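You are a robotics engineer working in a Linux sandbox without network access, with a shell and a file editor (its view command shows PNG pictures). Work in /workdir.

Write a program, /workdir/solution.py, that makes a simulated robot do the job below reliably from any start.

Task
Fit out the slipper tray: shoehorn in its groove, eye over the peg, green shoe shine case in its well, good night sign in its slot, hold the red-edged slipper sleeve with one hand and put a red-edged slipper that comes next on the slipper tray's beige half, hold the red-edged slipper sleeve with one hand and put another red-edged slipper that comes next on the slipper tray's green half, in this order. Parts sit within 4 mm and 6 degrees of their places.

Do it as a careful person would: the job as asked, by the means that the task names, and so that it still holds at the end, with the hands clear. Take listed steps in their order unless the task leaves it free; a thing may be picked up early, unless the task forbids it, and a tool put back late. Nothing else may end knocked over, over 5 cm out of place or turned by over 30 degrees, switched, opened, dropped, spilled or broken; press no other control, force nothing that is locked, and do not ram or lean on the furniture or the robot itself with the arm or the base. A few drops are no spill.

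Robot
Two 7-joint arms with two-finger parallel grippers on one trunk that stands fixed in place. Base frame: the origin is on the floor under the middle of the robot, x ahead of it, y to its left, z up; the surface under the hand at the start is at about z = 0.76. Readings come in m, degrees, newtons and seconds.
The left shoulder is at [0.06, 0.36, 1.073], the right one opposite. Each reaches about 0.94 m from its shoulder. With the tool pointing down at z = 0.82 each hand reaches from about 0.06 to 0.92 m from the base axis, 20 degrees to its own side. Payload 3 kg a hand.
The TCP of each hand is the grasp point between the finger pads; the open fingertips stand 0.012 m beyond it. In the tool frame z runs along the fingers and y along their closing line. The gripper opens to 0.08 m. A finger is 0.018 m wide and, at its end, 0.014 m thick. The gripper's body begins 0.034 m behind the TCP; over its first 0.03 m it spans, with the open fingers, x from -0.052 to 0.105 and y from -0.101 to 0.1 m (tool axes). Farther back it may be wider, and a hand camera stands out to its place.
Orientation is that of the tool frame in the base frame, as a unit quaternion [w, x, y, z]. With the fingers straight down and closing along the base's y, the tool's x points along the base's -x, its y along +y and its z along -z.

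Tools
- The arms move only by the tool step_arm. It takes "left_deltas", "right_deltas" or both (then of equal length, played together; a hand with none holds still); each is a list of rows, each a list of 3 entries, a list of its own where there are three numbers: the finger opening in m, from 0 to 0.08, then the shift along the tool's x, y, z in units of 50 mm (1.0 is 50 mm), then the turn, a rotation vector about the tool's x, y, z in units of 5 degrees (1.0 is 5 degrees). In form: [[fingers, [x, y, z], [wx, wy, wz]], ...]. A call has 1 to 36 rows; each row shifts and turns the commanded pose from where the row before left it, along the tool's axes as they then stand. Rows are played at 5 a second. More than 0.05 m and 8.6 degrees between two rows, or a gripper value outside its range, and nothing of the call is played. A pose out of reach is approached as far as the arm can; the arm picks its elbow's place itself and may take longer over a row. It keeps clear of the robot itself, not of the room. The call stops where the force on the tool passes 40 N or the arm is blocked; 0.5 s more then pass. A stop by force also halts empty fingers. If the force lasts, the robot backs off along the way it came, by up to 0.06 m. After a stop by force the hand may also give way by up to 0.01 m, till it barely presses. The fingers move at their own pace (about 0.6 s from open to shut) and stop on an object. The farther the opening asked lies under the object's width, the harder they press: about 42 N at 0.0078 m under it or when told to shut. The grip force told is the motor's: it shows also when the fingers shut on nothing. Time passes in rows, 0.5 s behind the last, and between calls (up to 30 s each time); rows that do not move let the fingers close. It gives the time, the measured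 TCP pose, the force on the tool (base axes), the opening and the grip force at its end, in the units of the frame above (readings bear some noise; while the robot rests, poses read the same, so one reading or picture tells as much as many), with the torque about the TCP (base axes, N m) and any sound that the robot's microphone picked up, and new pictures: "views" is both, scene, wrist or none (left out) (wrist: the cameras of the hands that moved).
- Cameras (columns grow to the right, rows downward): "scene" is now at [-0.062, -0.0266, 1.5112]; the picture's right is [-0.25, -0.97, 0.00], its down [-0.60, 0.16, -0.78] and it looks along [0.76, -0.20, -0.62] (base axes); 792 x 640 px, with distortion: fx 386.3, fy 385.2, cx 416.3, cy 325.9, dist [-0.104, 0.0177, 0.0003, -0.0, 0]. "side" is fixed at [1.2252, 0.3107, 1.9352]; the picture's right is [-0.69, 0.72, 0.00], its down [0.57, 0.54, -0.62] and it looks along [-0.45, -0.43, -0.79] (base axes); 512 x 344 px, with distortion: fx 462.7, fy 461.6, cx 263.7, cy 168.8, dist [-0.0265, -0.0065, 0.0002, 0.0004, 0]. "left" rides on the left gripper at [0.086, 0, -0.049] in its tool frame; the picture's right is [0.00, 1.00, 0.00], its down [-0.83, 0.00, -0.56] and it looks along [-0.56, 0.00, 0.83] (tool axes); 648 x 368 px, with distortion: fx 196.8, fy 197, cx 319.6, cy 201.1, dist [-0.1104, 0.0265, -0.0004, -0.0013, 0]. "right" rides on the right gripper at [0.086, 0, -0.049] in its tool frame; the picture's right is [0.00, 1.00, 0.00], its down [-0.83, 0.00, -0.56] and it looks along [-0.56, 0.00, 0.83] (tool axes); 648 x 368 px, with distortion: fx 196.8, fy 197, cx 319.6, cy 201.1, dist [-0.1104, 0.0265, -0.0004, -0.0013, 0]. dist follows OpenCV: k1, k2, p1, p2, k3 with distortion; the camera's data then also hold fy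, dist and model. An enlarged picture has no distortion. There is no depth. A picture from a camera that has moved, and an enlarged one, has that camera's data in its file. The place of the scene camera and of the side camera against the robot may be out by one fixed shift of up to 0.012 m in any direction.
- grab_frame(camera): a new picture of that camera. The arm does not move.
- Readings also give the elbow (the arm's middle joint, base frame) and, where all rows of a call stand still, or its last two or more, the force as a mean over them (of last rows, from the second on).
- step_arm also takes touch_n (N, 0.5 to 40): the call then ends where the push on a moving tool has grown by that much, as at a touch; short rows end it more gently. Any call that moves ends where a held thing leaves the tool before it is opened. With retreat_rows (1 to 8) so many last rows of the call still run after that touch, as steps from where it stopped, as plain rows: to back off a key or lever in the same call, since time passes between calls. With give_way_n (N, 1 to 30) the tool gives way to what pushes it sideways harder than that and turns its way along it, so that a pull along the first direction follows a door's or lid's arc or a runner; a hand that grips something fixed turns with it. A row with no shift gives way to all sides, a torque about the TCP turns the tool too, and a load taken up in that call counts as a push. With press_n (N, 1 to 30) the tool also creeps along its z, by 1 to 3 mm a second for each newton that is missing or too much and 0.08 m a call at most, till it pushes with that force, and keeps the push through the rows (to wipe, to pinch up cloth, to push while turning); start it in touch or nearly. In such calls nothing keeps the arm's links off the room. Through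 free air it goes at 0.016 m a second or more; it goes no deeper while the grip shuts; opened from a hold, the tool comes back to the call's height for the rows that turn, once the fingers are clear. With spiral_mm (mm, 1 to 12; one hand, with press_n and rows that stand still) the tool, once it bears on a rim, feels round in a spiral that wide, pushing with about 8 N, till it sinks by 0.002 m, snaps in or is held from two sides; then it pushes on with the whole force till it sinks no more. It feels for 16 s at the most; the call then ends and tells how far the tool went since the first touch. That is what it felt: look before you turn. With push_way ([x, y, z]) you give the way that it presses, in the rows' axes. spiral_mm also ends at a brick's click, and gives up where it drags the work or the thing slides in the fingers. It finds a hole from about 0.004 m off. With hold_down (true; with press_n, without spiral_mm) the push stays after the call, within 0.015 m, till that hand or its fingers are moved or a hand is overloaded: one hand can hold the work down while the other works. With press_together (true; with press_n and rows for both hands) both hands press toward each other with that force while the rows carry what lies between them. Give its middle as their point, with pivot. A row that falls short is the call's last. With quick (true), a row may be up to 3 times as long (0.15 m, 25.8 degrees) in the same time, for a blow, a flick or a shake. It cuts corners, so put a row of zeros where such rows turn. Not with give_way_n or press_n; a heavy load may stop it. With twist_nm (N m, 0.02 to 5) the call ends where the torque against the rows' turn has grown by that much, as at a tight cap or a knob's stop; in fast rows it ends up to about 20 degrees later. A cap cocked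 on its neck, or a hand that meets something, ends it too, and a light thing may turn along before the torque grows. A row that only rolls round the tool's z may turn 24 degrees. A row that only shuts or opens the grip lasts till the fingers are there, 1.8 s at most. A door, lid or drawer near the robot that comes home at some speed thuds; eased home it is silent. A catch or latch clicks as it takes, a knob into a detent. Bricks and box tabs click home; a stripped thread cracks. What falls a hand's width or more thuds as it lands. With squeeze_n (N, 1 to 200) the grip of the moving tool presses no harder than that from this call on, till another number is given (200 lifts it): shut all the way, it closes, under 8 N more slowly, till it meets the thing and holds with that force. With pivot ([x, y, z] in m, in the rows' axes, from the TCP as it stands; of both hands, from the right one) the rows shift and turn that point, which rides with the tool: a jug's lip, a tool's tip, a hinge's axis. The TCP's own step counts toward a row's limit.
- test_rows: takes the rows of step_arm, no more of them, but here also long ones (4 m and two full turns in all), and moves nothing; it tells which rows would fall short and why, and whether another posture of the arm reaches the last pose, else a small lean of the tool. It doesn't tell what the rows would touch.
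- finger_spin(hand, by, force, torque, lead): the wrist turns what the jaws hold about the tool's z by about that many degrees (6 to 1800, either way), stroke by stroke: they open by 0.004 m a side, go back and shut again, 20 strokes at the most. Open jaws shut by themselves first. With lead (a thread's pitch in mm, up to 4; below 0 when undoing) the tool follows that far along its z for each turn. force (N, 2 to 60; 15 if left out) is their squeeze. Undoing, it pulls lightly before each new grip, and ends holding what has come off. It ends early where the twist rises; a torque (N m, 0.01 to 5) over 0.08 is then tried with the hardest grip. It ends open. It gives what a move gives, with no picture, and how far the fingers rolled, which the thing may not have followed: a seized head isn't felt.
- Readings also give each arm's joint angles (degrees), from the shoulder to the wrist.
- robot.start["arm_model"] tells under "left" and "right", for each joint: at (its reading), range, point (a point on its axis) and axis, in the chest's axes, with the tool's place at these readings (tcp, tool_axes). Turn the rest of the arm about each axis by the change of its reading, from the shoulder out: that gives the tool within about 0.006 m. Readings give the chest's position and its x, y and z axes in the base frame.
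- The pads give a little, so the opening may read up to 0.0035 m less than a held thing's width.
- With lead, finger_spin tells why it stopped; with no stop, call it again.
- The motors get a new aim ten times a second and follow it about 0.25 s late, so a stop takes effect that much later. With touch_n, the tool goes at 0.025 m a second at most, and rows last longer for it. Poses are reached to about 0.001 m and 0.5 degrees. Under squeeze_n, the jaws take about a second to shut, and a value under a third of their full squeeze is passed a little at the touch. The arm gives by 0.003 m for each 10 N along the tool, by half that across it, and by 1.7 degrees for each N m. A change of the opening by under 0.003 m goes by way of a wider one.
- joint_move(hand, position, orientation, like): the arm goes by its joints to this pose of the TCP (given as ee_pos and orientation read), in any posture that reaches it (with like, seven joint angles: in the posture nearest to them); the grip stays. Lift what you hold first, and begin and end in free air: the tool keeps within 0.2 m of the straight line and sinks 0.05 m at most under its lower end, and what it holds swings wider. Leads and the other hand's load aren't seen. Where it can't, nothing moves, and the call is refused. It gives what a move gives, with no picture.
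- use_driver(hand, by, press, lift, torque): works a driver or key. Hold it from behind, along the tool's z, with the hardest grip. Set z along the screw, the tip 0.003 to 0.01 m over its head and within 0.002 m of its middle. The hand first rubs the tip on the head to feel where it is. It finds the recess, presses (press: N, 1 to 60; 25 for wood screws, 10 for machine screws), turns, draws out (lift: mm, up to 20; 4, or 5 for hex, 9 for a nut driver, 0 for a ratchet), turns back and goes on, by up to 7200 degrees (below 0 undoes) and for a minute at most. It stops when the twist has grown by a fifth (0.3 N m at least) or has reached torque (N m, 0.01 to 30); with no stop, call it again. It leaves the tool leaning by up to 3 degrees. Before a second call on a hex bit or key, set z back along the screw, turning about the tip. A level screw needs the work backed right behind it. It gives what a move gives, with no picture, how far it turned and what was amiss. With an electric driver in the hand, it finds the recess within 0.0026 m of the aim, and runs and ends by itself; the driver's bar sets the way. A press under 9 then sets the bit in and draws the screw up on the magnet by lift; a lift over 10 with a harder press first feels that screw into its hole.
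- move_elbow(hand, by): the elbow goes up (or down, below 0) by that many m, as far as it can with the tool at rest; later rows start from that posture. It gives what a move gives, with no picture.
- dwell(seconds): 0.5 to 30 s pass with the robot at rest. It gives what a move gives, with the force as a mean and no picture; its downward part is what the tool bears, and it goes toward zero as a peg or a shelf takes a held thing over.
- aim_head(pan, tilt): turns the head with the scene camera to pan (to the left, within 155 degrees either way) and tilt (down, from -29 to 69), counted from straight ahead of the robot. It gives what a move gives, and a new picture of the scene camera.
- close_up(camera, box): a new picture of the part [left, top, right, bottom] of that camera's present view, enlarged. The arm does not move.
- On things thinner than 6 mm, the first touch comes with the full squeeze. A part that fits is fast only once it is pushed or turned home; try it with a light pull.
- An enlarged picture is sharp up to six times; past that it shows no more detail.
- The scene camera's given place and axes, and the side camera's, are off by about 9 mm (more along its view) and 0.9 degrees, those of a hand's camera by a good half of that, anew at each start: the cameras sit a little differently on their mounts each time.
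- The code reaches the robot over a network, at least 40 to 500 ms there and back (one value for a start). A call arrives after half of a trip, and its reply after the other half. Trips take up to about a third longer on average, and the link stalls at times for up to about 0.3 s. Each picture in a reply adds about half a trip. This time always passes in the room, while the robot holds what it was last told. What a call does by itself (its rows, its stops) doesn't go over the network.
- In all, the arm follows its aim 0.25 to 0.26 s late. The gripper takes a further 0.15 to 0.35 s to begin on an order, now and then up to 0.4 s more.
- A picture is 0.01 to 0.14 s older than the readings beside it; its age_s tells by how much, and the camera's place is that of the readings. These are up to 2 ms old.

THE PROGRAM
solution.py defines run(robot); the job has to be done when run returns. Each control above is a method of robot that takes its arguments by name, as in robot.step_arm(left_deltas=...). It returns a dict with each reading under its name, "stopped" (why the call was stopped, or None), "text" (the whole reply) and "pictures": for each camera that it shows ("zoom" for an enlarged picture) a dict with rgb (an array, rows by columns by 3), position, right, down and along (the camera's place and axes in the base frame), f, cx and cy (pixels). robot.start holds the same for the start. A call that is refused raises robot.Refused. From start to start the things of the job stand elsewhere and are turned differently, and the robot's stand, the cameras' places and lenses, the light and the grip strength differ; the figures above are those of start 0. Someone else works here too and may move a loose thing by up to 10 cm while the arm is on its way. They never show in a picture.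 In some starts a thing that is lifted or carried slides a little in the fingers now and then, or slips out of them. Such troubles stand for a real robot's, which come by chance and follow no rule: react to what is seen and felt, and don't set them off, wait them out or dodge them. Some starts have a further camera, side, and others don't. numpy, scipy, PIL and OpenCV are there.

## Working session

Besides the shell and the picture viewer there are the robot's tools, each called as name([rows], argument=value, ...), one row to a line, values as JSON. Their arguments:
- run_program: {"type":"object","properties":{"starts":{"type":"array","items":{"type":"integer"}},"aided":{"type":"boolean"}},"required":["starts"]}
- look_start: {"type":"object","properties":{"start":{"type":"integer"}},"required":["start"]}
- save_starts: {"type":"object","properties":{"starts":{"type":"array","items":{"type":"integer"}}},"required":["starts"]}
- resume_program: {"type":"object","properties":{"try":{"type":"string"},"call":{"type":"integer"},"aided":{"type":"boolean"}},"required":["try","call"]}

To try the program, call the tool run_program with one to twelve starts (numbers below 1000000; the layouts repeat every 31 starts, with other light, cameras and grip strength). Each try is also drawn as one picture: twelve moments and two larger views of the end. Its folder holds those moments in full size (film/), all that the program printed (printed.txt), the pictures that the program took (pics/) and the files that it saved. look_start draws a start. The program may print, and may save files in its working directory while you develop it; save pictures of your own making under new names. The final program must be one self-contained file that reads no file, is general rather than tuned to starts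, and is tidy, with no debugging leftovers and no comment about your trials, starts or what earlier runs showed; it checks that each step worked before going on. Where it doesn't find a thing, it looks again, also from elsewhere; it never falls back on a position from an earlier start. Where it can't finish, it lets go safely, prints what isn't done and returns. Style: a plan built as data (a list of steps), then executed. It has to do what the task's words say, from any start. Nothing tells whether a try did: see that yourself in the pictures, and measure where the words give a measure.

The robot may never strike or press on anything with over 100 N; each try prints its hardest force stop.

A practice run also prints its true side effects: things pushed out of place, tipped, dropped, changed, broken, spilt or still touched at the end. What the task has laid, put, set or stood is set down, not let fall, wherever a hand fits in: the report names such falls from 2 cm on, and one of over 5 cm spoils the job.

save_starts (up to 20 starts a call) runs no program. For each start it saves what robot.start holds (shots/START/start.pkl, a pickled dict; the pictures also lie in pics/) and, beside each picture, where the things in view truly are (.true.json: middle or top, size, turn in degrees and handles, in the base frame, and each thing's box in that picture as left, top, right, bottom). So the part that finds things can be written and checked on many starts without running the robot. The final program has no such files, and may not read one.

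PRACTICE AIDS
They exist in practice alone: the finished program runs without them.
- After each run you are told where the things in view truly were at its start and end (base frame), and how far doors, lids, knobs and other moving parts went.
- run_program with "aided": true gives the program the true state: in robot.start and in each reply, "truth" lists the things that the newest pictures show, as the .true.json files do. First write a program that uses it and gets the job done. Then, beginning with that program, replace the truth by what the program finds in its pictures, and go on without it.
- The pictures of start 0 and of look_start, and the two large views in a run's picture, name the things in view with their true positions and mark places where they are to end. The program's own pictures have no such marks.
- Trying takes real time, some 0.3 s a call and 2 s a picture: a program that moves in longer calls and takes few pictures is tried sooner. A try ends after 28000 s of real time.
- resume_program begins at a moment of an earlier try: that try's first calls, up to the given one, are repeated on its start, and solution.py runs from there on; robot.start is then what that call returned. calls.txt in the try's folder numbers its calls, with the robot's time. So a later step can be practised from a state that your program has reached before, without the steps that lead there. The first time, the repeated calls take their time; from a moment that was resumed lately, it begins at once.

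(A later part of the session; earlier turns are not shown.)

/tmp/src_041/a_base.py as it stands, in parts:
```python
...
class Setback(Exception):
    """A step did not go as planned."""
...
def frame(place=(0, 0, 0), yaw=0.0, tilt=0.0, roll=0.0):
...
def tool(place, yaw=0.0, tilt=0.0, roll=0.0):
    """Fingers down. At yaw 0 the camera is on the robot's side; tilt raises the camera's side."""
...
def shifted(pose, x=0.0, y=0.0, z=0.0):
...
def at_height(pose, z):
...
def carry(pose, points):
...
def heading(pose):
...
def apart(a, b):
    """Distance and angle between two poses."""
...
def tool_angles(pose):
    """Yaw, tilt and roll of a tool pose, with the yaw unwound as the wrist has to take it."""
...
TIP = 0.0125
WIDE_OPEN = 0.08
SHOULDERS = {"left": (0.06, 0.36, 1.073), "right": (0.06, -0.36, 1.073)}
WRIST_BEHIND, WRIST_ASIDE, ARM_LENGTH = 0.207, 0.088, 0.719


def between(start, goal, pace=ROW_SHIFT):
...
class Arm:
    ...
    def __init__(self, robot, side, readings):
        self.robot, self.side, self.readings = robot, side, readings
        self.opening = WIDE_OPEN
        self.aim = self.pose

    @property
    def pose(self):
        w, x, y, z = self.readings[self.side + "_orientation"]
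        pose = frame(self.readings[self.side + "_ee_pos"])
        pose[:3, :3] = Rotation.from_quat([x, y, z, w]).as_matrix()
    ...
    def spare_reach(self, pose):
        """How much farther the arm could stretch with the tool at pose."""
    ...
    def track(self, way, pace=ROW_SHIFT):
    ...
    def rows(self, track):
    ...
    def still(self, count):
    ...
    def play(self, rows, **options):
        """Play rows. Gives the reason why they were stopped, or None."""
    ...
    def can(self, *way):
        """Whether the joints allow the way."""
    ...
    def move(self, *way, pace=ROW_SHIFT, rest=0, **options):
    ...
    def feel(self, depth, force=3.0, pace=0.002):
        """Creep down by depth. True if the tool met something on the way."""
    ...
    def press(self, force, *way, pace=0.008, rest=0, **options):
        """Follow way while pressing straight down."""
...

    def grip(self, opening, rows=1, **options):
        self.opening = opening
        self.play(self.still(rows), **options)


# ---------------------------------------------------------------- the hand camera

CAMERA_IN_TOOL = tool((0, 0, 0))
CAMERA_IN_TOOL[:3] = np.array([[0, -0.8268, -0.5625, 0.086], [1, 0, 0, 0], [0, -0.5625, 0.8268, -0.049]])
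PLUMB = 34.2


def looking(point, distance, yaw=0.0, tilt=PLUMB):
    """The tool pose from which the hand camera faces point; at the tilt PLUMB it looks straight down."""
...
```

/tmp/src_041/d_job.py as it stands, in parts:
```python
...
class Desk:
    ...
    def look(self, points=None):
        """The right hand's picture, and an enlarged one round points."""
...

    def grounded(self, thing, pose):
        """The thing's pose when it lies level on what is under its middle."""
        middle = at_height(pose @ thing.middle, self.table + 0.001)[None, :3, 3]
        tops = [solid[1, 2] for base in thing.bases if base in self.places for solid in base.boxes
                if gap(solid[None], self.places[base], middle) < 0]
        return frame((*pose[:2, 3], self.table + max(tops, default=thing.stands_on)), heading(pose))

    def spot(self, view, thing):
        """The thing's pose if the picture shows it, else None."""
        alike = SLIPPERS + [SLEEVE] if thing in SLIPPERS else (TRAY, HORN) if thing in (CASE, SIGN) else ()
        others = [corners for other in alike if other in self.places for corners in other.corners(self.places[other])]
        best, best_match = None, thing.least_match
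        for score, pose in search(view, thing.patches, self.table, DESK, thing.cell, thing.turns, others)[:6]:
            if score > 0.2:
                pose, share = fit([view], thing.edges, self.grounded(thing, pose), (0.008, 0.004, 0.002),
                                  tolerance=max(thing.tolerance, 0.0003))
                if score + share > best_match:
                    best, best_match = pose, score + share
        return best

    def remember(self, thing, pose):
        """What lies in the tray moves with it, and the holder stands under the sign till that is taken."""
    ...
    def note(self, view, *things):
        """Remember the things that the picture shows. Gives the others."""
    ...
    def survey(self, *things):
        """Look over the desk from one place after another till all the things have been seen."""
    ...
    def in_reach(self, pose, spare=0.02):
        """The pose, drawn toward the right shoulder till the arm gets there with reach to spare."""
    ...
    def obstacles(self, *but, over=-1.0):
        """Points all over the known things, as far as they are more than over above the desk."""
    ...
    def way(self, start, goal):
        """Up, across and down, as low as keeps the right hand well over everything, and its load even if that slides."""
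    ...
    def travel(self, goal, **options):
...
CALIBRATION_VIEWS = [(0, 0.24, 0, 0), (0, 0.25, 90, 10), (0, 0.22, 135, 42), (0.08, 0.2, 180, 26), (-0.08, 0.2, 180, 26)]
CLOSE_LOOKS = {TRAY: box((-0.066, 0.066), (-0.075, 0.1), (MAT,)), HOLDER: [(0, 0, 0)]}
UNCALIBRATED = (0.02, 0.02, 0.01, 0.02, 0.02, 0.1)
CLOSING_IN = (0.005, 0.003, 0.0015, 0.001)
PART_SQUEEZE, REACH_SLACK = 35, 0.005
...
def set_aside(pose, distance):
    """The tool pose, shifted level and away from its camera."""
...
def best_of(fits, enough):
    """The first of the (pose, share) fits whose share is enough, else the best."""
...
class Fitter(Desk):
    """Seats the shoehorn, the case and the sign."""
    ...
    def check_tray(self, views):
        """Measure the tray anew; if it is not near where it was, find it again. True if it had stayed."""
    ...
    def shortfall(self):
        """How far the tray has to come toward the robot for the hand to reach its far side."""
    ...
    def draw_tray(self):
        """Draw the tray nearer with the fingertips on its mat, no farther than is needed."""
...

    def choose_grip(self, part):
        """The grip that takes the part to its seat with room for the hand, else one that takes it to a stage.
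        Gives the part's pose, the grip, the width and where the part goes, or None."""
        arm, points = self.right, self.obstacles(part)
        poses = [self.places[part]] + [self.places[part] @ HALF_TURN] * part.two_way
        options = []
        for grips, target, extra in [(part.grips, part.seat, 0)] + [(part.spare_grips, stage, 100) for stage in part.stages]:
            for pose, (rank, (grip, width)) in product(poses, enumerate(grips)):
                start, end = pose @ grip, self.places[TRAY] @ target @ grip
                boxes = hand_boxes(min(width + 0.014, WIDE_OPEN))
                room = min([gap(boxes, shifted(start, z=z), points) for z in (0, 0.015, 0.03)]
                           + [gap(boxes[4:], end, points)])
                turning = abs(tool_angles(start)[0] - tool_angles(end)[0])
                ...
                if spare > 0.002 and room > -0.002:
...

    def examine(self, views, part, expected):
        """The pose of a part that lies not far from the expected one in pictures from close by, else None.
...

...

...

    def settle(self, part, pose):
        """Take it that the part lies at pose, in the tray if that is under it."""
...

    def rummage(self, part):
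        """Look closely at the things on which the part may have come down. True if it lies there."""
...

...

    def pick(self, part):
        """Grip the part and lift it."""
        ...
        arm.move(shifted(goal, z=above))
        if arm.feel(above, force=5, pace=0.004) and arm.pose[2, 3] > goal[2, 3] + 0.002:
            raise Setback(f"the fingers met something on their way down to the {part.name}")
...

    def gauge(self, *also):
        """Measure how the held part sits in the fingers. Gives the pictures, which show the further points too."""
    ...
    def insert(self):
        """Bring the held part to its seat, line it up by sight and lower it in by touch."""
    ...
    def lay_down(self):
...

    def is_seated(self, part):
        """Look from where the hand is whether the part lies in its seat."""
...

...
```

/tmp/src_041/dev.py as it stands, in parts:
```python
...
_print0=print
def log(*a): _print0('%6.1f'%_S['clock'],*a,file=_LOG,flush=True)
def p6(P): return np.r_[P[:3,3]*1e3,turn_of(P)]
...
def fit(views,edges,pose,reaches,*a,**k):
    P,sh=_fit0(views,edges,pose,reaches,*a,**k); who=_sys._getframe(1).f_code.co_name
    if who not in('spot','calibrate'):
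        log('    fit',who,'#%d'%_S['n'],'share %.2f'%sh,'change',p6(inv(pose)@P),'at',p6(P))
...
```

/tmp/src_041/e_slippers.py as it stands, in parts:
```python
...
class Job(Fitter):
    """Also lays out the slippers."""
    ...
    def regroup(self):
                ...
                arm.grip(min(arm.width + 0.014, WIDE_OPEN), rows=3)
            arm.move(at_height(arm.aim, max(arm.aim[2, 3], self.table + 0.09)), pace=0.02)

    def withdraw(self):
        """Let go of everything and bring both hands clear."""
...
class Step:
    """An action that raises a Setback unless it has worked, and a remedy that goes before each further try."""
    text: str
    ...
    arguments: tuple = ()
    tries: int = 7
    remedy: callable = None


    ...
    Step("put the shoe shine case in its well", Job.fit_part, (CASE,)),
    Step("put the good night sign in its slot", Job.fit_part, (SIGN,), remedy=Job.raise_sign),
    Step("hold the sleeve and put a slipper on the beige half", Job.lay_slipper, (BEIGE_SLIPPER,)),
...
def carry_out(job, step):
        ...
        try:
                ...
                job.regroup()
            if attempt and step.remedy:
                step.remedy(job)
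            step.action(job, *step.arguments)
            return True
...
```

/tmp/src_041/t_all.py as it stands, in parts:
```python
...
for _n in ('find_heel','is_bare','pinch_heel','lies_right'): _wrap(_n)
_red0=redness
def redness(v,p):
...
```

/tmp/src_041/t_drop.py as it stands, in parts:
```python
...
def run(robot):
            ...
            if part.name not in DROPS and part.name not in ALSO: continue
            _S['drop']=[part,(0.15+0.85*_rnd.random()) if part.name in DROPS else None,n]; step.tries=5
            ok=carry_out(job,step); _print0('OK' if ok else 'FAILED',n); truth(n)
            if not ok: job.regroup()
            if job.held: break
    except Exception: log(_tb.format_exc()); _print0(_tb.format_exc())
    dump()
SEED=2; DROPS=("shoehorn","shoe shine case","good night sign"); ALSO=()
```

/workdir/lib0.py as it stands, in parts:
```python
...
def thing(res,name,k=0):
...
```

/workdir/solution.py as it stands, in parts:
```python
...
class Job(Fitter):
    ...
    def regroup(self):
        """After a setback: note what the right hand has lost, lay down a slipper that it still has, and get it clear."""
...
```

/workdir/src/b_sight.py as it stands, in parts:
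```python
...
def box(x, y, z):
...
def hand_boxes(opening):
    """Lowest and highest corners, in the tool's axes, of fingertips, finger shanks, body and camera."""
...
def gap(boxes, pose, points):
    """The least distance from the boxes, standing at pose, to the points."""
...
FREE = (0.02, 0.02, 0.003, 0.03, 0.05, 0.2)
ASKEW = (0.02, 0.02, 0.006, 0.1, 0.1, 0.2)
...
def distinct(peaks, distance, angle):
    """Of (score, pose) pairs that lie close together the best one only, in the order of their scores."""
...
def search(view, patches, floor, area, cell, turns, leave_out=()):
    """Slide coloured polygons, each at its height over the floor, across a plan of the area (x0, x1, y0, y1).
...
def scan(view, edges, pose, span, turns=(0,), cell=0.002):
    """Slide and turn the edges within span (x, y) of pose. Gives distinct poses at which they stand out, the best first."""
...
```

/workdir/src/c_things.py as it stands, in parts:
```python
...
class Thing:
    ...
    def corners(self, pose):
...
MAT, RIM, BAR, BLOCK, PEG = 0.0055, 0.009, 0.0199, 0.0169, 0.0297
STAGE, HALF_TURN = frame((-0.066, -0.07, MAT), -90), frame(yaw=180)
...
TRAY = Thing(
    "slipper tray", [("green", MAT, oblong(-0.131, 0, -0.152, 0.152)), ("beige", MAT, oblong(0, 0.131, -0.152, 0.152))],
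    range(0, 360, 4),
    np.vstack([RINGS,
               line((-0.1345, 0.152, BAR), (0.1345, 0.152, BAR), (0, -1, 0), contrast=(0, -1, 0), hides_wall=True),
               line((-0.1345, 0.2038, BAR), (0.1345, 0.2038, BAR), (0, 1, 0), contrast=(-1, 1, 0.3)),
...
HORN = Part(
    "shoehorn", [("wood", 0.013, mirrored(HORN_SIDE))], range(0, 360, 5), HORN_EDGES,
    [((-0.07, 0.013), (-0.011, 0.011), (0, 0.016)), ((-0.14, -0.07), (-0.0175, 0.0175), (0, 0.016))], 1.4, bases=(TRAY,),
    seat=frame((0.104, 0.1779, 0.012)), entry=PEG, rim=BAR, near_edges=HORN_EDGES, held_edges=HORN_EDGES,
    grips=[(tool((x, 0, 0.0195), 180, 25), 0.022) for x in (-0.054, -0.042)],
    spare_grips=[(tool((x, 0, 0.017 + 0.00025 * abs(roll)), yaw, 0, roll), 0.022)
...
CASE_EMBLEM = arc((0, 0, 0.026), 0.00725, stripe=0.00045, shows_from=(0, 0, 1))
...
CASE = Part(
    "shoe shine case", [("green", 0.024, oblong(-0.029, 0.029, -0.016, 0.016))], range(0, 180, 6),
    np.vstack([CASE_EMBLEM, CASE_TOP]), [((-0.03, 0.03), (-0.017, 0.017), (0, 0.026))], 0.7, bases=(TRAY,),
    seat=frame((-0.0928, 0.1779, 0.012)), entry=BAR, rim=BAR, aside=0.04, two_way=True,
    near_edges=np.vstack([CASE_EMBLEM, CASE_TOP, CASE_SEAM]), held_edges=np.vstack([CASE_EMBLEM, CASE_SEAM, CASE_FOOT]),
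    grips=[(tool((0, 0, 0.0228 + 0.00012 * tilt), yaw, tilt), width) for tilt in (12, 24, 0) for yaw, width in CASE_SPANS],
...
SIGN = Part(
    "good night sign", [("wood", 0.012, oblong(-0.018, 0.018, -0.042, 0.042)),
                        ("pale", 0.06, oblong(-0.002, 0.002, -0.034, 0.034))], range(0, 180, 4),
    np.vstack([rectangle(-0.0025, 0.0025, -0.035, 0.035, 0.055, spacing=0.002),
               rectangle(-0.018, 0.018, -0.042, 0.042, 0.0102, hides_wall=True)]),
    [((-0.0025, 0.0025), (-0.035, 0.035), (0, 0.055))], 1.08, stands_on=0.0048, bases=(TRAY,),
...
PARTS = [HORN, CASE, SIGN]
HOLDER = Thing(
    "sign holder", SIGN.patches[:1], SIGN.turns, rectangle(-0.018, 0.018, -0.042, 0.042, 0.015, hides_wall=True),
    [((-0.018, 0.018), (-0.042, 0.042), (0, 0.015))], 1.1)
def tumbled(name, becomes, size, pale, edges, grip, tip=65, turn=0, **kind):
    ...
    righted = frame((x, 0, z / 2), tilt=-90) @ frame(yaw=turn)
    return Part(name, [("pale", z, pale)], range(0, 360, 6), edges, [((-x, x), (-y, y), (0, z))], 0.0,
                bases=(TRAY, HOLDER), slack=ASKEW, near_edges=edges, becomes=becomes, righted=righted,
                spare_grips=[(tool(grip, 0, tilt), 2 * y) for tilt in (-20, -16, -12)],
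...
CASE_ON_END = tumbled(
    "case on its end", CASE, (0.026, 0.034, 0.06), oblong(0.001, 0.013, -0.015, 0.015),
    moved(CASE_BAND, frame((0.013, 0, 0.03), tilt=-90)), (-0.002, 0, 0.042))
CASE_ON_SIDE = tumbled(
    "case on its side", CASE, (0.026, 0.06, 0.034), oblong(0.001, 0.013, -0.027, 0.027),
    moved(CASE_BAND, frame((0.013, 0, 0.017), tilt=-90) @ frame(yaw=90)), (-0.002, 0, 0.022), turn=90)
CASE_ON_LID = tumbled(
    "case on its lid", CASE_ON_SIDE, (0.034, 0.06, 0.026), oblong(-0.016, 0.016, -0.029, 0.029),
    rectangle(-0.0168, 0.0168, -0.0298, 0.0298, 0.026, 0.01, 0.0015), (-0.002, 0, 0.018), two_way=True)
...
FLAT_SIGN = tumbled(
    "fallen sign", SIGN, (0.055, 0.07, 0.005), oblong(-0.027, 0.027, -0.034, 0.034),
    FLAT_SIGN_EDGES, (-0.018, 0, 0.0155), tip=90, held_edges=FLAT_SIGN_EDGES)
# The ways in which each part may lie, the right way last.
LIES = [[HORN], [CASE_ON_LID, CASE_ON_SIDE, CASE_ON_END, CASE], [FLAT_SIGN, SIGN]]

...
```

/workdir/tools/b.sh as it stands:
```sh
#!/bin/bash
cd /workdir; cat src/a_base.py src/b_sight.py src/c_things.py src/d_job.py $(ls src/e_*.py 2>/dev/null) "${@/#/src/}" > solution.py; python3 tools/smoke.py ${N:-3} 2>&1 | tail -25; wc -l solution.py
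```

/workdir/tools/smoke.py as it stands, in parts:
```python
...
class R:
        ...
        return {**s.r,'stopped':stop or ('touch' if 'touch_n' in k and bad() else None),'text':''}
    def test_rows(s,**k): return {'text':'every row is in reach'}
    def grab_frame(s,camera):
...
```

```bash
cd /workdir && python3 - <<'E'
import re
def sub(f,a,b,n=1):
    s=open(f).read(); assert s.count(a)==n,(f,a,s.count(a)); open(f,'w').write(s.replace(a,b))
def between(f,a,b,new):
    s=open(f).read(); i=s.index(a); j=s.index(b,i) if b else len(s); open(f,'w').write(s[:i]+new+s[j:])
A,C,D,E='src/a_base.py','src/c_things.py','src/d_job.py','src/e_slippers.py'

# arm: back to the first posture
sub(A,'''        self.aim = self.pose

    @property
    def pose(self):''','''        self.aim = self.pose
        self.first_posture = {"position": readings[side + "_ee_pos"], "orientation": readings[side + "_orientation"],
                              "like": readings[side + "_joint angles"]}

    @property
    def pose(self):''')
sub(A,'''    def grip(self, opening, rows=1, **options):
        self.opening = opening
        self.play(self.still(rows), **options)
''','''    def grip(self, opening, rows=1, **options):
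        self.opening = opening
        self.play(self.still(rows), **options)

    def unwind(self):
        """If the wrist has bent over backward to the end of its range, rise and go back to the first posture."""
        if self.readings[self.side + "_joint angles"][5] < WRIST_BENT_BACK:
            self.play(self.rows(self.track([shifted(self.aim, z=0.12)])))
            self.readings.update(self.robot.joint_move(hand=self.side, **self.first_posture))
            self.aim = self.pose
''')
sub(A,'WRIST_BEHIND, WRIST_ASIDE, ARM_LENGTH = 0.207, 0.088, 0.719\n','WRIST_BEHIND, WRIST_ASIDE, ARM_LENGTH = 0.207, 0.088, 0.719\nWRIST_BENT_BACK = -28\n')

sub(C,'''(0, z))], 0.0,
''','''(0, z))], np.inf,
''')
sub(C,'''LIES = [[HORN], [CASE_ON_LID, CASE_ON_SIDE, CASE_ON_END, CASE], [FLAT_SIGN, SIGN]]''',
'''LIES = {HORN: [HORN], CASE: [CASE_ON_LID, CASE_ON_SIDE, CASE_ON_END, CASE], SIGN: [FLAT_SIGN, SIGN]}''')

between(D,'    def grounded(self','    def spot(','''    def sits_right(self, part, pose):
        """Whether a part at pose is in its seat."""
        distance, angle = apart(self.places[TRAY] @ part.seat @ part.middle, pose @ part.middle)
        return distance < 0.0033 and angle < 5

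    def grounded(self, thing, pose):
        """The thing's pose when it lies level on what is under its middle."""
        def level(height):
            return frame((*pose[:2, 3], self.table + height), heading(pose))

        if thing in PARTS and self.sits_right(thing, level(thing.seat[2, 3])):
            return level(thing.seat[2, 3])
        middle = at_height(pose @ thing.middle, self.table + 0.001)[None, :3, 3]
        tops = [solid[1, 2] for base in thing.bases if base in self.places for solid in base.boxes
                if gap(solid[None], self.places[base], middle) < 0]
        return level(max(tops, default=thing.stands_on))

''')
sub(D,'CLOSE_LOOKS = {TRAY: box((-0.066, 0.066), (-0.075, 0.1), (MAT,)), HOLDER: [(0, 0, 0)]}','CLOSE_LOOKS = box((-0.22, -0.066, 0.066), (-0.075, 0.08, 0.2), (MAT,))')
between(D,'    def choose_grip(self','    def examine(','''    def grip_options(self, part, place):
        """Grips on the part at place that leave room for the hand, the best first: those that take it to its seat,
        then those that take it to a stage. An option is the part's pose, the grip, the width and where the part goes."""
        points, options = self.obstacles(part), []
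        poses = [place] + [place @ HALF_TURN] * part.two_way
        for grips, target, extra in [(part.grips, part.seat, 0)] + [(part.spare_grips, stage, 100) for stage in part.stages]:
            for pose, (rank, (grip, width)) in product(poses, enumerate(grips)):
                start, end = pose @ grip, self.places[TRAY] @ target @ grip
                boxes = hand_boxes(min(width + 0.014, WIDE_OPEN))
                room = min([gap(boxes, shifted(start, z=z), points) for z in (0, 0.015, 0.03)]
                           + [gap(boxes[4:], end, points)])
                turning = abs(tool_angles(start)[0] - tool_angles(end)[0])
                spare = min(map(self.right.spare_reach, (start, end, set_aside(shifted(end, z=0.03), part.aside))))
                if spare > 0.002 and room > -0.002:
                    cost = extra + 0.3 * rank + turning / 90 + 300 * max(0, 0.008 - room) + 200 * (room < 0.002)
                    options.append((cost + 100 * max(0, 0.02 - spare), (pose, grip, width, target)))
        return [option for _, option in sorted(options, key=lambda option: option[0])]

    def choose_grip(self, part):
        """The best option that the joints allow, or None."""
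        arm = self.right
        for pose, grip, width, target in self.grip_options(part, self.places[part])[:12]:
            start, end = pose @ grip, self.places[TRAY] @ target @ grip
            if arm.can(*self.way(arm.pose, start), shifted(start, z=0.05), shifted(end, z=0.04), end):
                return pose, grip, width, target
        return None

    def draw_clear(self, part):
        """Slide a low part that the fingers cannot get round to a place where they can, with their tips on its top."""
        arm, pose = self.right, self.places[part]
        hurdles = self.obstacles(part, over=pose[2, 3] - self.table + 0.002)
        for shift in sorted(box(*[np.linspace(-0.045, 0.045, 7)] * 2, (0,)), key=norm)[1:]:
            if (gap(part.boxes, shifted(pose, *shift / 2), hurdles) > 0.002
                    and gap(part.boxes, shifted(pose, *shift), hurdles) > 0.012
                    and self.grip_options(part, shifted(pose, *shift))):
                break
        else:
            return
        top = carry(pose, (*part.middle[:2, 3], part.height + TIP))
        spot = max((tool(top, yaw, 12) for yaw in (0, 90, 180)),
                   key=lambda spot: min(gap(hand_boxes(0)[4:], spot, hurdles), arm.spare_reach(spot)))
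        arm.opening = 0.0
        self.travel(shifted(spot, z=0.02))
        if arm.feel(0.028, force=2):
            arm.press(3, rest=2)
            arm.press(3, shifted(arm.pose, *shift), pace=0.005)
            self.settle(part, self.grounded(part, shifted(pose, *shift)))
        arm.move(at_height(arm.aim, top[2] + 0.04))

''')
between(D,'    def rummage(self','    def pick(self','''    def glimpses(self, view, part, spot):
        """The likeliest poses round the spot at which the picture shows the part."""
        area = np.repeat(spot[:2, 3], 2) + (-0.17, 0.17, -0.17, 0.17)
        known = [corners for thing in set(self.places) - {TRAY, HOLDER} for corners in thing.corners(self.places[thing])]
        guesses = [pose for _, pose in search(view, part.patches[-1:], self.table + 0.004, area, part.cell, part.turns, known)[:10]]
        if part is SIGN:
            guesses += [pose @ HALF_TURN for pose in guesses]
        if part is CASE:  # Only its emblem gives it away on the green mat.
            guesses += [pose @ frame(yaw=turn) for pose in scan(view, CASE_EMBLEM, spot, (0.09, 0.1), cell=0.0015)
                        for turn in range(0, 180, 15)]
        fits = [fit([view], part.near_edges, self.grounded(part, guess), (0.008, 0.004, 0.002), ASKEW, 0.0003, fewest=55)
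                for guess in guesses]
        return [pose for _, pose in distinct([(share, pose) for pose, share in fits if share > 0.7], 0.006, 6)[:3]]

    def rummage(self, lies):
        """Look closely over the tray and the desk before it. True if a part lies there in one of these ways."""
        self.right.opening = 0.0
        spots = [self.places[TRAY] @ frame(spot) for spot in CLOSE_LOOKS]
        for spot in sorted(spots, key=lambda spot: apart(spot, self.right.pose)[0]):
            self.travel(self.in_reach(looking(spot[:3, 3], 0.17, 90, 25)), rest=1)
            view = self.look()[0]
            for part in reversed(lies):
                for pose in self.glimpses(view, part, spot):
                    enlarged = self.look(carry(pose, part.near_edges[:, :3]))[1:]
                    pose, share = fit(enlarged, part.near_edges, pose, CLOSING_IN, ASKEW, fewest=55)
                    if share > (0.7 if part in PARTS else 0.82):
                        self.settle(part, at_height(pose, max(pose[2, 3], self.grounded(part, pose)[2, 3])))
                        return True
        return False

    def take_stock(self):
        """Find the parts that have gone astray."""
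        for part, lies in LIES.items():
            if not set(lies) & set(self.places) and not self.rummage(lies):
                self.survey(part)

    def locate(self, part):
        """Bring the open hand over the part and measure how it lies. Gives the grip and its width."""
        for attempt in range(5):
            choice = self.choose_grip(part)
            if not choice:
                if attempt % 2 and part.height < 0.04:
                    self.draw_clear(part)
                else:
                    self.travel(self.in_reach(looking(self.places[part][:3, 3], 0.33, 0, 22)))
                    self.note(self.look()[0], *set(PARTS) & set(self.places) - self.in_tray)
                continue
            pose, grip, width, self.target = choice
            self.right.opening = min(width + 0.014, WIDE_OPEN)
            self.travel(shifted(pose @ grip, z=0.05))
            views = self.look(carry(pose, part.near_edges[:, :3]))
            seen = self.examine(views, part, pose)
            if seen is None and self.note(views[0], part):
                del self.places[part]
                raise Setback(f"the {part.name} is not where it was")
            if seen is not None:
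                self.remember(part, seen)
                if apart(seen @ grip, pose @ grip)[0] < 0.006 and apart(seen, pose)[1] < 5:
                    return grip, width
        raise Setback(f"there is no way to grip the {part.name}")

''')
sub(D,"arm.pose[2, 3] > goal[2, 3] + 0.002:","arm.pose[2, 3] > goal[2, 3] + np.clip(part.height / 4, 0.002, 0.006):")
between(D,'    def is_seated(self',None,'''    def check_seat(self, part):
        """Look from where the hand is whether the part lies in its seat."""
        self.places[part] = seat = self.places[TRAY] @ part.seat
        views = self.look(carry(seat, part.near_edges[:, :3]))
        pose, share = best_of((fit(views, part.near_edges, seat @ frame(tilt=lean), CLOSING_IN, FREE)
                               for lean in part.leans), 0.72)
        self.check_tray(views)
        self.places[part] = pose
        if share < 0.6:
            del self.places[part]
        if share < 0.6 or not self.sits_right(part, pose):
            raise Setback(f"the {part.name} does not lie right in its seat")

    def set_upright(self, part):
        """Tip a part that has come down on another side from one side to the next, till it stands as it should."""
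        for lie in LIES[part][:-1]:
            if lie in self.places:
                self.pick(lie)
            if self.held is lie:
                if lie.held_edges is not None:
                    self.gauge()
                self.lay_down()
                self.settle(lie.becomes, self.grounded(lie.becomes, self.places.pop(lie) @ lie.righted))

    def fit_part(self, part):
        if not self.held:
            self.take_stock()
            self.draw_tray()
        if part in self.places and self.sits_right(part, self.places[part]):
            return
        self.set_upright(part)
        if self.held and self.shortfall() >= REACH_SLACK:
            self.target = part.stages[0]
            self.lay_down()
            self.draw_tray()
        if not self.held:
            self.pick(part)
        if self.target is not part.seat:
            self.lay_down()
            self.pick(part)
        if self.target is not part.seat:
            raise Setback(f"the {part.name} cannot be taken the right way round")
        self.insert()
        self.check_seat(part)
''')
sub(E,'''            arm.move(at_height(arm.aim, max(arm.aim[2, 3], self.table + 0.09)), pace=0.02)
''','''            arm.move(at_height(arm.aim, max(arm.aim[2, 3], self.table + 0.09)), pace=0.02)
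        arm.unwind()
''')
sub(E,'''"""An action that raises a Setback unless it has worked, and a remedy that goes before each further try."""''','''"""An action that raises a Setback unless it has worked."""''')
sub(E,'''    tries: int = 7
    remedy: callable = None
''','''    tries: int = 9
''')
sub(E,', remedy=Job.raise_sign','')
sub(E,'''            if attempt and step.remedy:
                step.remedy(job)
''','')
E
grep -n "is_seated\|raise_sign" src/*.py; N=8 tools/b.sh dev.py t_all.py
```

```text
0 2 ['0s The slipper tray is fitted out.', 'clock 0.0']
1 2 ['0s The slipper tray is fitted out.']
2 9 ['0s The slipper tray is fitted out.']
3 5 ['0s The slipper tray is fitted out.']
4 5 ['0s The slipper tray is fitted out.']
5 7 ['0s The slipper tray is fitted out.']
6 6 ['0s The slipper tray is fitted out.']
7 11 ['0s Not done:']
1728 solution.py
```

```bash
cd /workdir && python3 - <<'E'
def sub(f,a,b,n=1):
    s=open(f).read(); assert s.count(a)==n,(f,a,s.count(a)); open(f,'w').write(s.replace(a,b))
sub('src/d_job.py','''        if part is SIGN:
            guesses += [pose @ HALF_TURN for pose in guesses]
''','''        if part in PARTS:
            guesses += [pose @ HALF_TURN for pose in guesses if part is SIGN] + [self.places[TRAY] @ part.seat]
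''')
sub('tools/smoke.py',"    def test_rows(s,**k)","    def joint_move(s,**k): return dict(s.r)\n    def test_rows(s,**k)")
sub('src/t_drop.py',"step.tries=5","step.tries=6")
sub('src/t_drop.py',"            if not ok: job.regroup()\n","            if not ok:\n                job.regroup()\n                if not set(LIES[part])&set(job.places): job.places[part]=frame((0.3,0.5,0.5))\n")
sub('src/dev.py',"    if who not in('spot','calibrate'):","    if who not in('spot','calibrate') and (sh>0.6 or who not in('glimpses','<listcomp>')):")
sub('src/dev.py',"_red0=redness","""_set0=Fitter.settle
def _settle(self,part,pose):
    log('  -- settle',part.name,p6(pose)); _print0('  found',part.name,np.round((pose@part.middle)[:3,3],3).tolist(),round(heading(pose))); return _set0(self,part,pose)
Fitter.settle=_settle
_red0=redness""")
E
tools/b.sh dev.py t_all.py; cat src/{a_base,b_sight,c_things,d_job,e_slippers,dev,t_all,t_drop}.py > solution.py; tail -3 solution.py
```

```text
0 2 ['0s The slipper tray is fitted out.', 'clock 0.0']
1 2 ['0s The slipper tray is fitted out.']
2 9 ['0s The slipper tray is fitted out.']
1728 solution.py
    dump()
SEED=2; DROPS=("shoehorn","shoe shine case","good night sign"); ALSO=()

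Traceback (most recent call last):
  File "<stdin>", line 12, in <module>
  File "<stdin>", line 2, in sub
AssertionError: ('src/dev.py', '_red0=redness', 0)
```

run_program(starts=[105,106,107,108,109,110,111], aided=true)

```text
start 105: the program ran to its end; ended at 254 s after 189 calls; force stops 0; side effects: none; picture: runs/042_start105/film.png
truly, at the start (base frame, m): shoehorn middle [0.517, -0.14, 0.768], turned 75.0 degrees; shoe shine case middle [0.541, -0.265, 0.773], turned 130.0 degrees; good night sign middle [0.644, -0.226, 0.792], turned -94.0 degrees; red-edged slipper middle [0.59, 0.095, 0.764]; red-edged slipper sleeve middle [0.59, 0.074, 0.769]; slipper tray's beige half top [0.89, -0.324, 0.765], turned -90.0 degrees; red-edged slipper middle [0.59, 0.096, 0.773]; slipper tray's green half top [0.759, -0.324, 0.765], turned -90.0 degrees; sign holder middle [0.644, -0.226, 0.767], turned -94.0 degrees; coaster middle [0.76, 0.145, 0.763], turned -90.0 degrees; sponge middle [0.755, -0.02, 0.776]; coaster middle [0.76, 0.27, 0.763], turned -90.0 degrees
truly, at the end (base frame, m): shoehorn middle [0.831, -0.146, 0.78], turned -90.0 degrees; shoe shine case middle [0.559, -0.316, 0.777], turned -86.0 degrees; good night sign middle [0.931, -0.326, 0.792], turned -91.0 degrees; red-edged slipper middle [0.59, 0.095, 0.764]; red-edged slipper sleeve middle [0.59, 0.074, 0.769]; slipper tray's beige half top [0.853, -0.324, 0.765], turned -91.0 degrees; red-edged slipper middle [0.59, 0.096, 0.773]; slipper tray's green half top [0.722, -0.323, 0.765], turned -91.0 degrees; slipper tray middle [0.797, -0.3, 0.775], turned -91.0 degrees; night light middle [1.135, -0.36, 0.835], turned -90.0 degrees; water bottle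 middle [1.1, -0.52, 0.847], turned -110.0 degrees; lid middle [1.1, -0.52, 0.931], turned -110.0 degrees; water bottle middle [1.105, -0.59, 0.847], turned -95.0 degrees; sign holder middle [0.635, -0.226, 0.767], turned -91.0 degrees; lid middle [1.105, -0.59, 0.931], turned -95.0 degrees; sponge middle [0.755, -0.02, 0.776]
DROP shoehorn [0.826, -0.146, 0.808] -> ([0.831, -0.146, 0.78], -90.0, 0, [0.772, 0.788])
60s dropped
OK shoehorn
DROP shoe shine case [0.671, -0.185, 0.859] -> ([0.559, -0.316, 0.777], -86.0, 90, [0.76, 0.794])
81s dropped
117s there is no way to grip the case on its side
125s there is no way to grip the case on its side
132s there is no way to grip the case on its side
140s there is no way to grip the case on its side
148s there is no way to grip the case on its side
FAILED shoe shine case
160s the good night sign is not where it was
DROP good night sign [0.88, -0.311, 0.833] -> ([0.788, -0.269, 0.767], -91.0, 90, [0.765, 0.77])
204s dropped
220s the fallen sign cannot be made out in the fingers
OK good night sign

start 106: the program ran to its end; ended at 199 s after 166 calls; force stops 0; side effects: none; picture: runs/042_start106/film.png
truly, at the start (base frame, m): shoehorn middle [0.538, -0.203, 0.768], turned -165.0 degrees; shoe shine case middle [0.63, -0.301, 0.773], turned -82.0 degrees; good night sign middle [0.632, -0.166, 0.792], turned -97.0 degrees; red-edged slipper middle [0.59, 0.096, 0.773]; red-edged slipper sleeve middle [0.59, 0.074, 0.769]; slipper tray's beige half top [0.89, -0.324, 0.765], turned -90.0 degrees; red-edged slipper middle [0.59, 0.095, 0.764]; slipper tray's green half top [0.759, -0.324, 0.765], turned -90.0 degrees; coaster middle [0.76, 0.145, 0.763], turned -90.0 degrees; coaster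 middle [0.76, 0.27, 0.763], turned -90.0 degrees; sponge middle [0.755, -0.02, 0.776]; sign holder middle [0.632, -0.166, 0.767], turned -97.0 degrees; wooden tray middle [0.99, 0.115, 0.791], turned -90.0 degrees
truly, at the end (base frame, m): shoehorn middle [0.832, -0.148, 0.78], turned -90.0 degrees; shoe shine case middle [0.639, -0.28, 0.783], turned 0.0 degrees; good night sign middle [0.933, -0.325, 0.792], turned 89.0 degrees; red-edged slipper middle [0.59, 0.096, 0.773]; red-edged slipper sleeve middle [0.59, 0.074, 0.769]; slipper tray's beige half top [0.855, -0.325, 0.765], turned -90.0 degrees; red-edged slipper middle [0.59, 0.095, 0.764]; slipper tray's green half top [0.724, -0.324, 0.765], turned -90.0 degrees; slipper tray middle [0.799, -0.3, 0.775], turned -90.0 degrees; night light middle [1.135, -0.36, 0.835], turned -90.0 degrees; water bottle middle [1.1, -0.52, 0.847], turned -110.0 degrees; lid middle [1.1, -0.52, 0.931], turned -110.0 degrees; water bottle middle [1.105, -0.59, 0.847], turned -95.0 degrees; lid middle [1.105, -0.59, 0.931], turned -95.0 degrees; sign holder middle [0.632, -0.166, 0.767], turned -97.0 degrees; sponge middle [0.755, -0.02, 0.776]
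DROP shoehorn [0.631, -0.265, 0.854] -> ([0.628, -0.303, 0.794], -61.0, 0, [0.786, 0.802])
48s dropped
OK shoehorn
DROP shoe shine case [0.696, -0.107, 0.836] -> ([0.639, -0.279, 0.783], 0.0, 96, [0.76, 0.806])
93s dropped
112s there is no way to grip the case on its side
119s there is no way to grip the case on its side
127s there is no way to grip the case on its side
134s there is no way to grip the case on its side
141s there is no way to grip the case on its side
FAILED shoe shine case
DROP good night sign [0.795, -0.256, 0.827] -> ([0.799, -0.284, 0.767], 8.0, 90, [0.765, 0.77])
159s dropped
OK good night sign

start 107: the program ran to its end; ended at 312 s after 190 calls; force stops 0; side effects: none; picture: runs/042_start107/film.png
truly, at the start (base frame, m): shoehorn middle [0.488, -0.075, 0.768], turned 0.0 degrees; shoe shine case middle [0.546, -0.014, 0.773], turned 5.0 degrees; good night sign middle [0.614, -0.085, 0.792], turned -103.0 degrees; red-edged slipper middle [0.59, 0.246, 0.773]; red-edged slipper sleeve middle [0.59, 0.224, 0.769]; slipper tray's beige half top [0.89, -0.174, 0.765], turned -90.0 degrees; red-edged slipper middle [0.59, 0.245, 0.764]; slipper tray's green half top [0.759, -0.174, 0.765], turned -90.0 degrees; coaster middle [0.76, 0.295, 0.763], turned -90.0 degrees; sponge middle [0.755, 0.13, 0.776]; coaster middle [0.76, 0.42, 0.763], turned -90.0 degrees; sign holder middle [0.614, -0.085, 0.767], turned -103.0 degrees; slipper tray middle [0.834, -0.15, 0.775], turned -90.0 degrees
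truly, at the end (base frame, m): shoehorn middle [0.831, 0.004, 0.78], turned -90.0 degrees; shoe shine case middle [0.619, 0.024, 0.777], turned 144.0 degrees; good night sign middle [0.91, -0.174, 0.775], turned -91.0 degrees; red-edged slipper middle [0.59, 0.246, 0.773]; red-edged slipper sleeve middle [0.59, 0.224, 0.769]; slipper tray's beige half top [0.855, -0.174, 0.765], turned -91.0 degrees; red-edged slipper middle [0.59, 0.245, 0.764]; slipper tray's green half top [0.724, -0.173, 0.765], turned -91.0 degrees; slipper tray middle [0.799, -0.15, 0.775], turned -91.0 degrees; sign holder middle [0.614, -0.086, 0.767], turned -103.0 degrees; slipper sleeve middle [0.774, -0.509, 0.769]; grey-edged slipper middle [0.776, -0.53, 0.776]; lid middle [1.1, -0.37, 0.931], turned -110.0 degrees; grey-edged slipper middle [0.774, -0.531, 0.764]; coaster middle [0.76, 0.42, 0.763], turned -90.0 degrees; sponge middle [0.755, 0.13, 0.776]
DROP shoehorn [0.777, 0.0, 0.853] -> ([0.753, -0.008, 0.788], -159.0, 0, [0.78, 0.796])
59s dropped
OK shoehorn
DROP shoe shine case [0.641, 0.001, 0.813] -> ([0.619, 0.024, 0.777], 144.0, 90, [0.76, 0.794])
111s dropped
127s the case on its end is not where it was
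150s the case on its end is not where it was
173s the case on its end is not where it was
197s the case on its end is not where it was
221s the case on its end is not where it was
FAILED shoe shine case
DROP good night sign [0.921, -0.174, 0.826] -> ([0.91, -0.174, 0.775], -91.0, 73, [0.765, 0.786])
251s dropped
269s there is no way to grip the fallen sign
280s there is no way to grip the fallen sign
290s there is no way to grip the fallen sign
300s there is no way to grip the fallen sign
310s there is no way to grip the fallen sign
FAILED good night sign

start 108: the program ran to its end; ended at 258 s after 169 calls; force stops 0; side effects: none; picture: runs/042_start108/film.png
truly, at the start (base frame, m): shoehorn middle [0.516, -0.056, 0.768], turned 3.0 degrees; shoe shine case middle [0.629, -0.224, 0.773], turned -7.0 degrees; good night sign middle [0.619, -0.033, 0.792], turned -70.0 degrees; red-edged slipper middle [0.59, 0.246, 0.773]; red-edged slipper sleeve middle [0.59, 0.224, 0.769]; slipper tray's beige half top [0.89, -0.174, 0.765], turned -90.0 degrees; red-edged slipper middle [0.59, 0.245, 0.764]; slipper tray's green half top [0.759, -0.174, 0.765], turned -90.0 degrees; sponge middle [0.755, 0.13, 0.776]; sign holder middle [0.619, -0.033, 0.767], turned -70.0 degrees; coaster middle [0.76, 0.295, 0.763], turned -90.0 degrees; slipper tray middle [0.834, -0.15, 0.775], turned -90.0 degrees; coaster middle [0.76, 0.42, 0.763], turned -90.0 degrees
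truly, at the end (base frame, m): shoehorn middle [0.831, 0.004, 0.78], turned -91.0 degrees; shoe shine case middle [0.697, 0.006, 0.785], turned 88.0 degrees; good night sign middle [0.872, -0.14, 0.767], turned -86.0 degrees; red-edged slipper middle [0.59, 0.246, 0.773]; red-edged slipper sleeve middle [0.59, 0.224, 0.769]; slipper tray's beige half top [0.853, -0.175, 0.765], turned -91.0 degrees; red-edged slipper middle [0.59, 0.245, 0.764]; slipper tray's green half top [0.722, -0.172, 0.765], turned -91.0 degrees; slipper tray middle [0.797, -0.15, 0.775], turned -91.0 degrees; sign holder middle [0.618, -0.033, 0.767], turned -70.0 degrees; sponge middle [0.755, 0.13, 0.776]; coaster middle [0.76, 0.42, 0.763], turned -90.0 degrees; slipper sleeve middle [0.774, -0.509, 0.769]; grey-edged slipper middle [0.776, -0.53, 0.776]; lid middle [1.1, -0.37, 0.931], turned -110.0 degrees; grey-edged slipper middle [0.774, -0.531, 0.764]
DROP shoehorn [0.573, -0.084, 0.82] -> ([0.537, -0.067, 0.768], 19.0, 0, [0.76, 0.776])
59s dropped
OK shoehorn
DROP shoe shine case [0.699, 0.047, 0.862] -> ([0.686, -0.06, 0.78], 29.0, 8, [0.765, 0.795])
152s dropped
OK shoe shine case
DROP good night sign [0.845, -0.142, 0.827] -> ([0.872, -0.14, 0.767], -86.0, 90, [0.765, 0.77])
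208s dropped
224s there is no way to grip the fallen sign
232s there is no way to grip the fallen sign
240s there is no way to grip the fallen sign
248s there is no way to grip the fallen sign
256s there is no way to grip the fallen sign
FAILED good night sign

start 109: the program ran to its end; ended at 376 s after 248 calls; force stops 0; side effects: none; picture: runs/042_start109/film.png
truly, at the start (base frame, m): shoehorn middle [0.525, -0.149, 0.768], turned -58.0 degrees; shoe shine case middle [0.64, -0.145, 0.773], turned -3.0 degrees; good night sign middle [0.647, 0.009, 0.792], turned -103.0 degrees; red-edged slipper middle [0.59, 0.245, 0.764]; red-edged slipper sleeve middle [0.59, 0.224, 0.769]; slipper tray's beige half top [0.89, -0.174, 0.765], turned -90.0 degrees; red-edged slipper middle [0.59, 0.246, 0.773]; slipper tray's green half top [0.759, -0.174, 0.765], turned -90.0 degrees; sign holder middle [0.647, 0.009, 0.767], turned -103.0 degrees; slipper tray middle [0.834, -0.15, 0.775], turned -90.0 degrees; sponge middle [0.755, 0.13, 0.776]; coaster middle [0.76, 0.295, 0.763], turned -90.0 degrees; slipper sleeve middle [0.774, -0.509, 0.769]; grey-edged slipper middle [0.776, -0.53, 0.776]; coaster middle [0.76, 0.42, 0.763], turned -90.0 degrees; grey-edged slipper middle [0.774, -0.53, 0.764]
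truly, at the end (base frame, m): shoehorn middle [0.833, 0.003, 0.78], turned -91.0 degrees; shoe shine case middle [0.697, 0.006, 0.785], turned -91.0 degrees; good night sign middle [0.932, -0.177, 0.792], turned -91.0 degrees; red-edged slipper middle [0.59, 0.245, 0.764]; red-edged slipper sleeve middle [0.59, 0.224, 0.769]; slipper tray's beige half top [0.853, -0.175, 0.765], turned -91.0 degrees; red-edged slipper middle [0.59, 0.246, 0.773]; slipper tray's green half top [0.722, -0.173, 0.765], turned -91.0 degrees; slipper tray middle [0.797, -0.15, 0.775], turned -91.0 degrees; night light middle [1.135, -0.21, 0.835], turned -90.0 degrees; water bottle middle [1.1, -0.37, 0.847], turned -110.0 degrees; lid middle [1.1, -0.37, 0.931], turned -110.0 degrees; water bottle middle [1.105, -0.44, 0.847], turned -95.0 degrees; lid middle [1.105, -0.44, 0.931], turned -95.0 degrees; sign holder middle [0.637, 0.009, 0.767], turned -93.0 degrees; sponge middle [0.755, 0.13, 0.776]
DROP shoehorn [0.76, -0.033, 0.818] -> ([0.73, -0.046, 0.775], -81.0, 2, [0.765, 0.785])
64s dropped
OK shoehorn
DROP shoe shine case [0.655, -0.009, 0.858] -> ([0.694, -0.102, 0.782], -165.0, 90, [0.765, 0.799])
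131s dropped
189s the shoe shine case is not where it was
OK shoe shine case
DROP good night sign [0.762, -0.072, 0.852] -> ([0.727, -0.071, 0.767], -92.0, 90, [0.765, 0.77])
293s dropped
OK good night sign

start 110: the program ran to its end; ended at 238 s after 181 calls; force stops 0; side effects: none; picture: runs/042_start110/film.png
truly, at the start (base frame, m): shoehorn middle [0.52, -0.058, 0.768], turned -62.0 degrees; shoe shine case middle [0.609, -0.176, 0.773], turned 45.0 degrees; good night sign middle [0.639, -0.078, 0.792], turned -100.0 degrees; red-edged slipper middle [0.59, 0.195, 0.764]; red-edged slipper sleeve middle [0.59, 0.174, 0.769]; slipper tray's beige half top [0.89, -0.224, 0.765], turned -90.0 degrees; red-edged slipper middle [0.59, 0.196, 0.773]; slipper tray's green half top [0.759, -0.224, 0.765], turned -90.0 degrees; coaster middle [0.76, 0.245, 0.763], turned -90.0 degrees; sponge middle [0.755, 0.08, 0.776]; coaster middle [0.76, 0.37, 0.763], turned -90.0 degrees; sign holder middle [0.639, -0.078, 0.767], turned -100.0 degrees
truly, at the end (base frame, m): shoehorn middle [0.837, -0.045, 0.78], turned 90.0 degrees; shoe shine case middle [0.702, -0.044, 0.785], turned 90.0 degrees; good night sign middle [0.936, -0.224, 0.792], turned -91.0 degrees; red-edged slipper middle [0.59, 0.195, 0.764]; red-edged slipper sleeve middle [0.59, 0.174, 0.769]; slipper tray's beige half top [0.858, -0.223, 0.765], turned -91.0 degrees; red-edged slipper middle [0.59, 0.196, 0.773]; slipper tray's green half top [0.727, -0.222, 0.765], turned -91.0 degrees; slipper tray middle [0.802, -0.198, 0.775], turned -91.0 degrees; night light middle [1.135, -0.26, 0.835], turned -90.0 degrees; water bottle middle [1.1, -0.42, 0.847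], turned -110.0 degrees; lid middle [1.1, -0.42, 0.931], turned -110.0 degrees; water bottle middle [1.105, -0.49, 0.847], turned -95.0 degrees; lid middle [1.105, -0.49, 0.931], turned -95.0 degrees; sign holder middle [0.636, -0.078, 0.767], turned -97.0 degrees; sponge middle [0.755, 0.08, 0.776]
DROP shoehorn [0.636, -0.058, 0.852] -> ([0.686, -0.127, 0.773], 121.0, 180, [0.765, 0.781])
53s dropped
OK shoehorn
DROP shoe shine case [0.742, -0.044, 0.813] -> ([0.713, -0.043, 0.79], 91.0, 10, [0.772, 0.808])
126s dropped
OK shoe shine case
DROP good night sign [0.817, -0.169, 0.854] -> ([0.784, -0.167, 0.767], -93.0, 90, [0.765, 0.77])
184s dropped
OK good night sign

start 111: the program ran to its end; ended at 217 s after 190 calls; force stops 0; side effects: none; picture: runs/042_start111/film.png
truly, at the start (base frame, m): shoehorn middle [0.556, -0.119, 0.768], turned -171.0 degrees; shoe shine case middle [0.601, -0.33, 0.773], turned 72.0 degrees; good night sign middle [0.638, -0.186, 0.792], turned -106.0 degrees; red-edged slipper middle [0.59, 0.145, 0.764]; red-edged slipper sleeve middle [0.59, 0.124, 0.769]; slipper tray's beige half top [0.89, -0.274, 0.765], turned -90.0 degrees; red-edged slipper middle [0.59, 0.146, 0.773]; slipper tray's green half top [0.759, -0.274, 0.765], turned -90.0 degrees; sign holder middle [0.638, -0.186, 0.767], turned -106.0 degrees; sponge middle [0.755, 0.03, 0.776]; coaster middle [0.76, 0.195, 0.763], turned -90.0 degrees; coaster middle [0.76, 0.32, 0.763], turned -90.0 degrees; slipper tray middle [0.834, -0.25, 0.775], turned -90.0 degrees; slipper sleeve middle [0.774, -0.609, 0.769]; grey-edged slipper middle [0.776, -0.63, 0.776]; grey-edged slipper middle [0.774, -0.63, 0.764]
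truly, at the end (base frame, m): shoehorn middle [0.835, -0.095, 0.78], turned -91.0 degrees; shoe shine case middle [0.701, -0.094, 0.785], turned 88.0 degrees; good night sign middle [0.934, -0.276, 0.792], turned -91.0 degrees; red-edged slipper middle [0.59, 0.145, 0.764]; red-edged slipper sleeve middle [0.59, 0.124, 0.769]; slipper tray's beige half top [0.856, -0.274, 0.765], turned -91.0 degrees; red-edged slipper middle [0.59, 0.146, 0.773]; slipper tray's green half top [0.725, -0.272, 0.765], turned -91.0 degrees; slipper tray middle [0.8, -0.25, 0.775], turned -91.0 degrees; night light middle [1.135, -0.31, 0.835], turned -90.0 degrees; water bottle middle [1.1, -0.47, 0.847], turned -110.0 degrees; lid middle [1.1, -0.47, 0.931], turned -110.0 degrees; water bottle middle [1.105, -0.54, 0.847], turned -95.0 degrees; lid middle [1.105, -0.54, 0.931], turned -95.0 degrees; sign holder middle [0.632, -0.188, 0.767], turned -100.0 degrees; sponge middle [0.755, 0.03, 0.776]
DROP shoehorn [0.585, -0.111, 0.853] -> ([0.567, -0.118, 0.768], -173.0, 0, [0.76, 0.776])
46s dropped
OK shoehorn
DROP shoe shine case [0.681, -0.194, 0.862] -> ([0.614, -0.296, 0.773], 77.0, 0, [0.76, 0.786])
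86s dropped
OK shoe shine case
DROP good night sign [0.924, -0.277, 0.826] -> ([0.721, -0.2, 0.767], -101.0, 90, [0.765, 0.77])
136s dropped
156s the held thing left the tool; the commanded pose is now the measured one
173s the held thing left the tool; the commanded pose is now the measured one
OK good night sign
```

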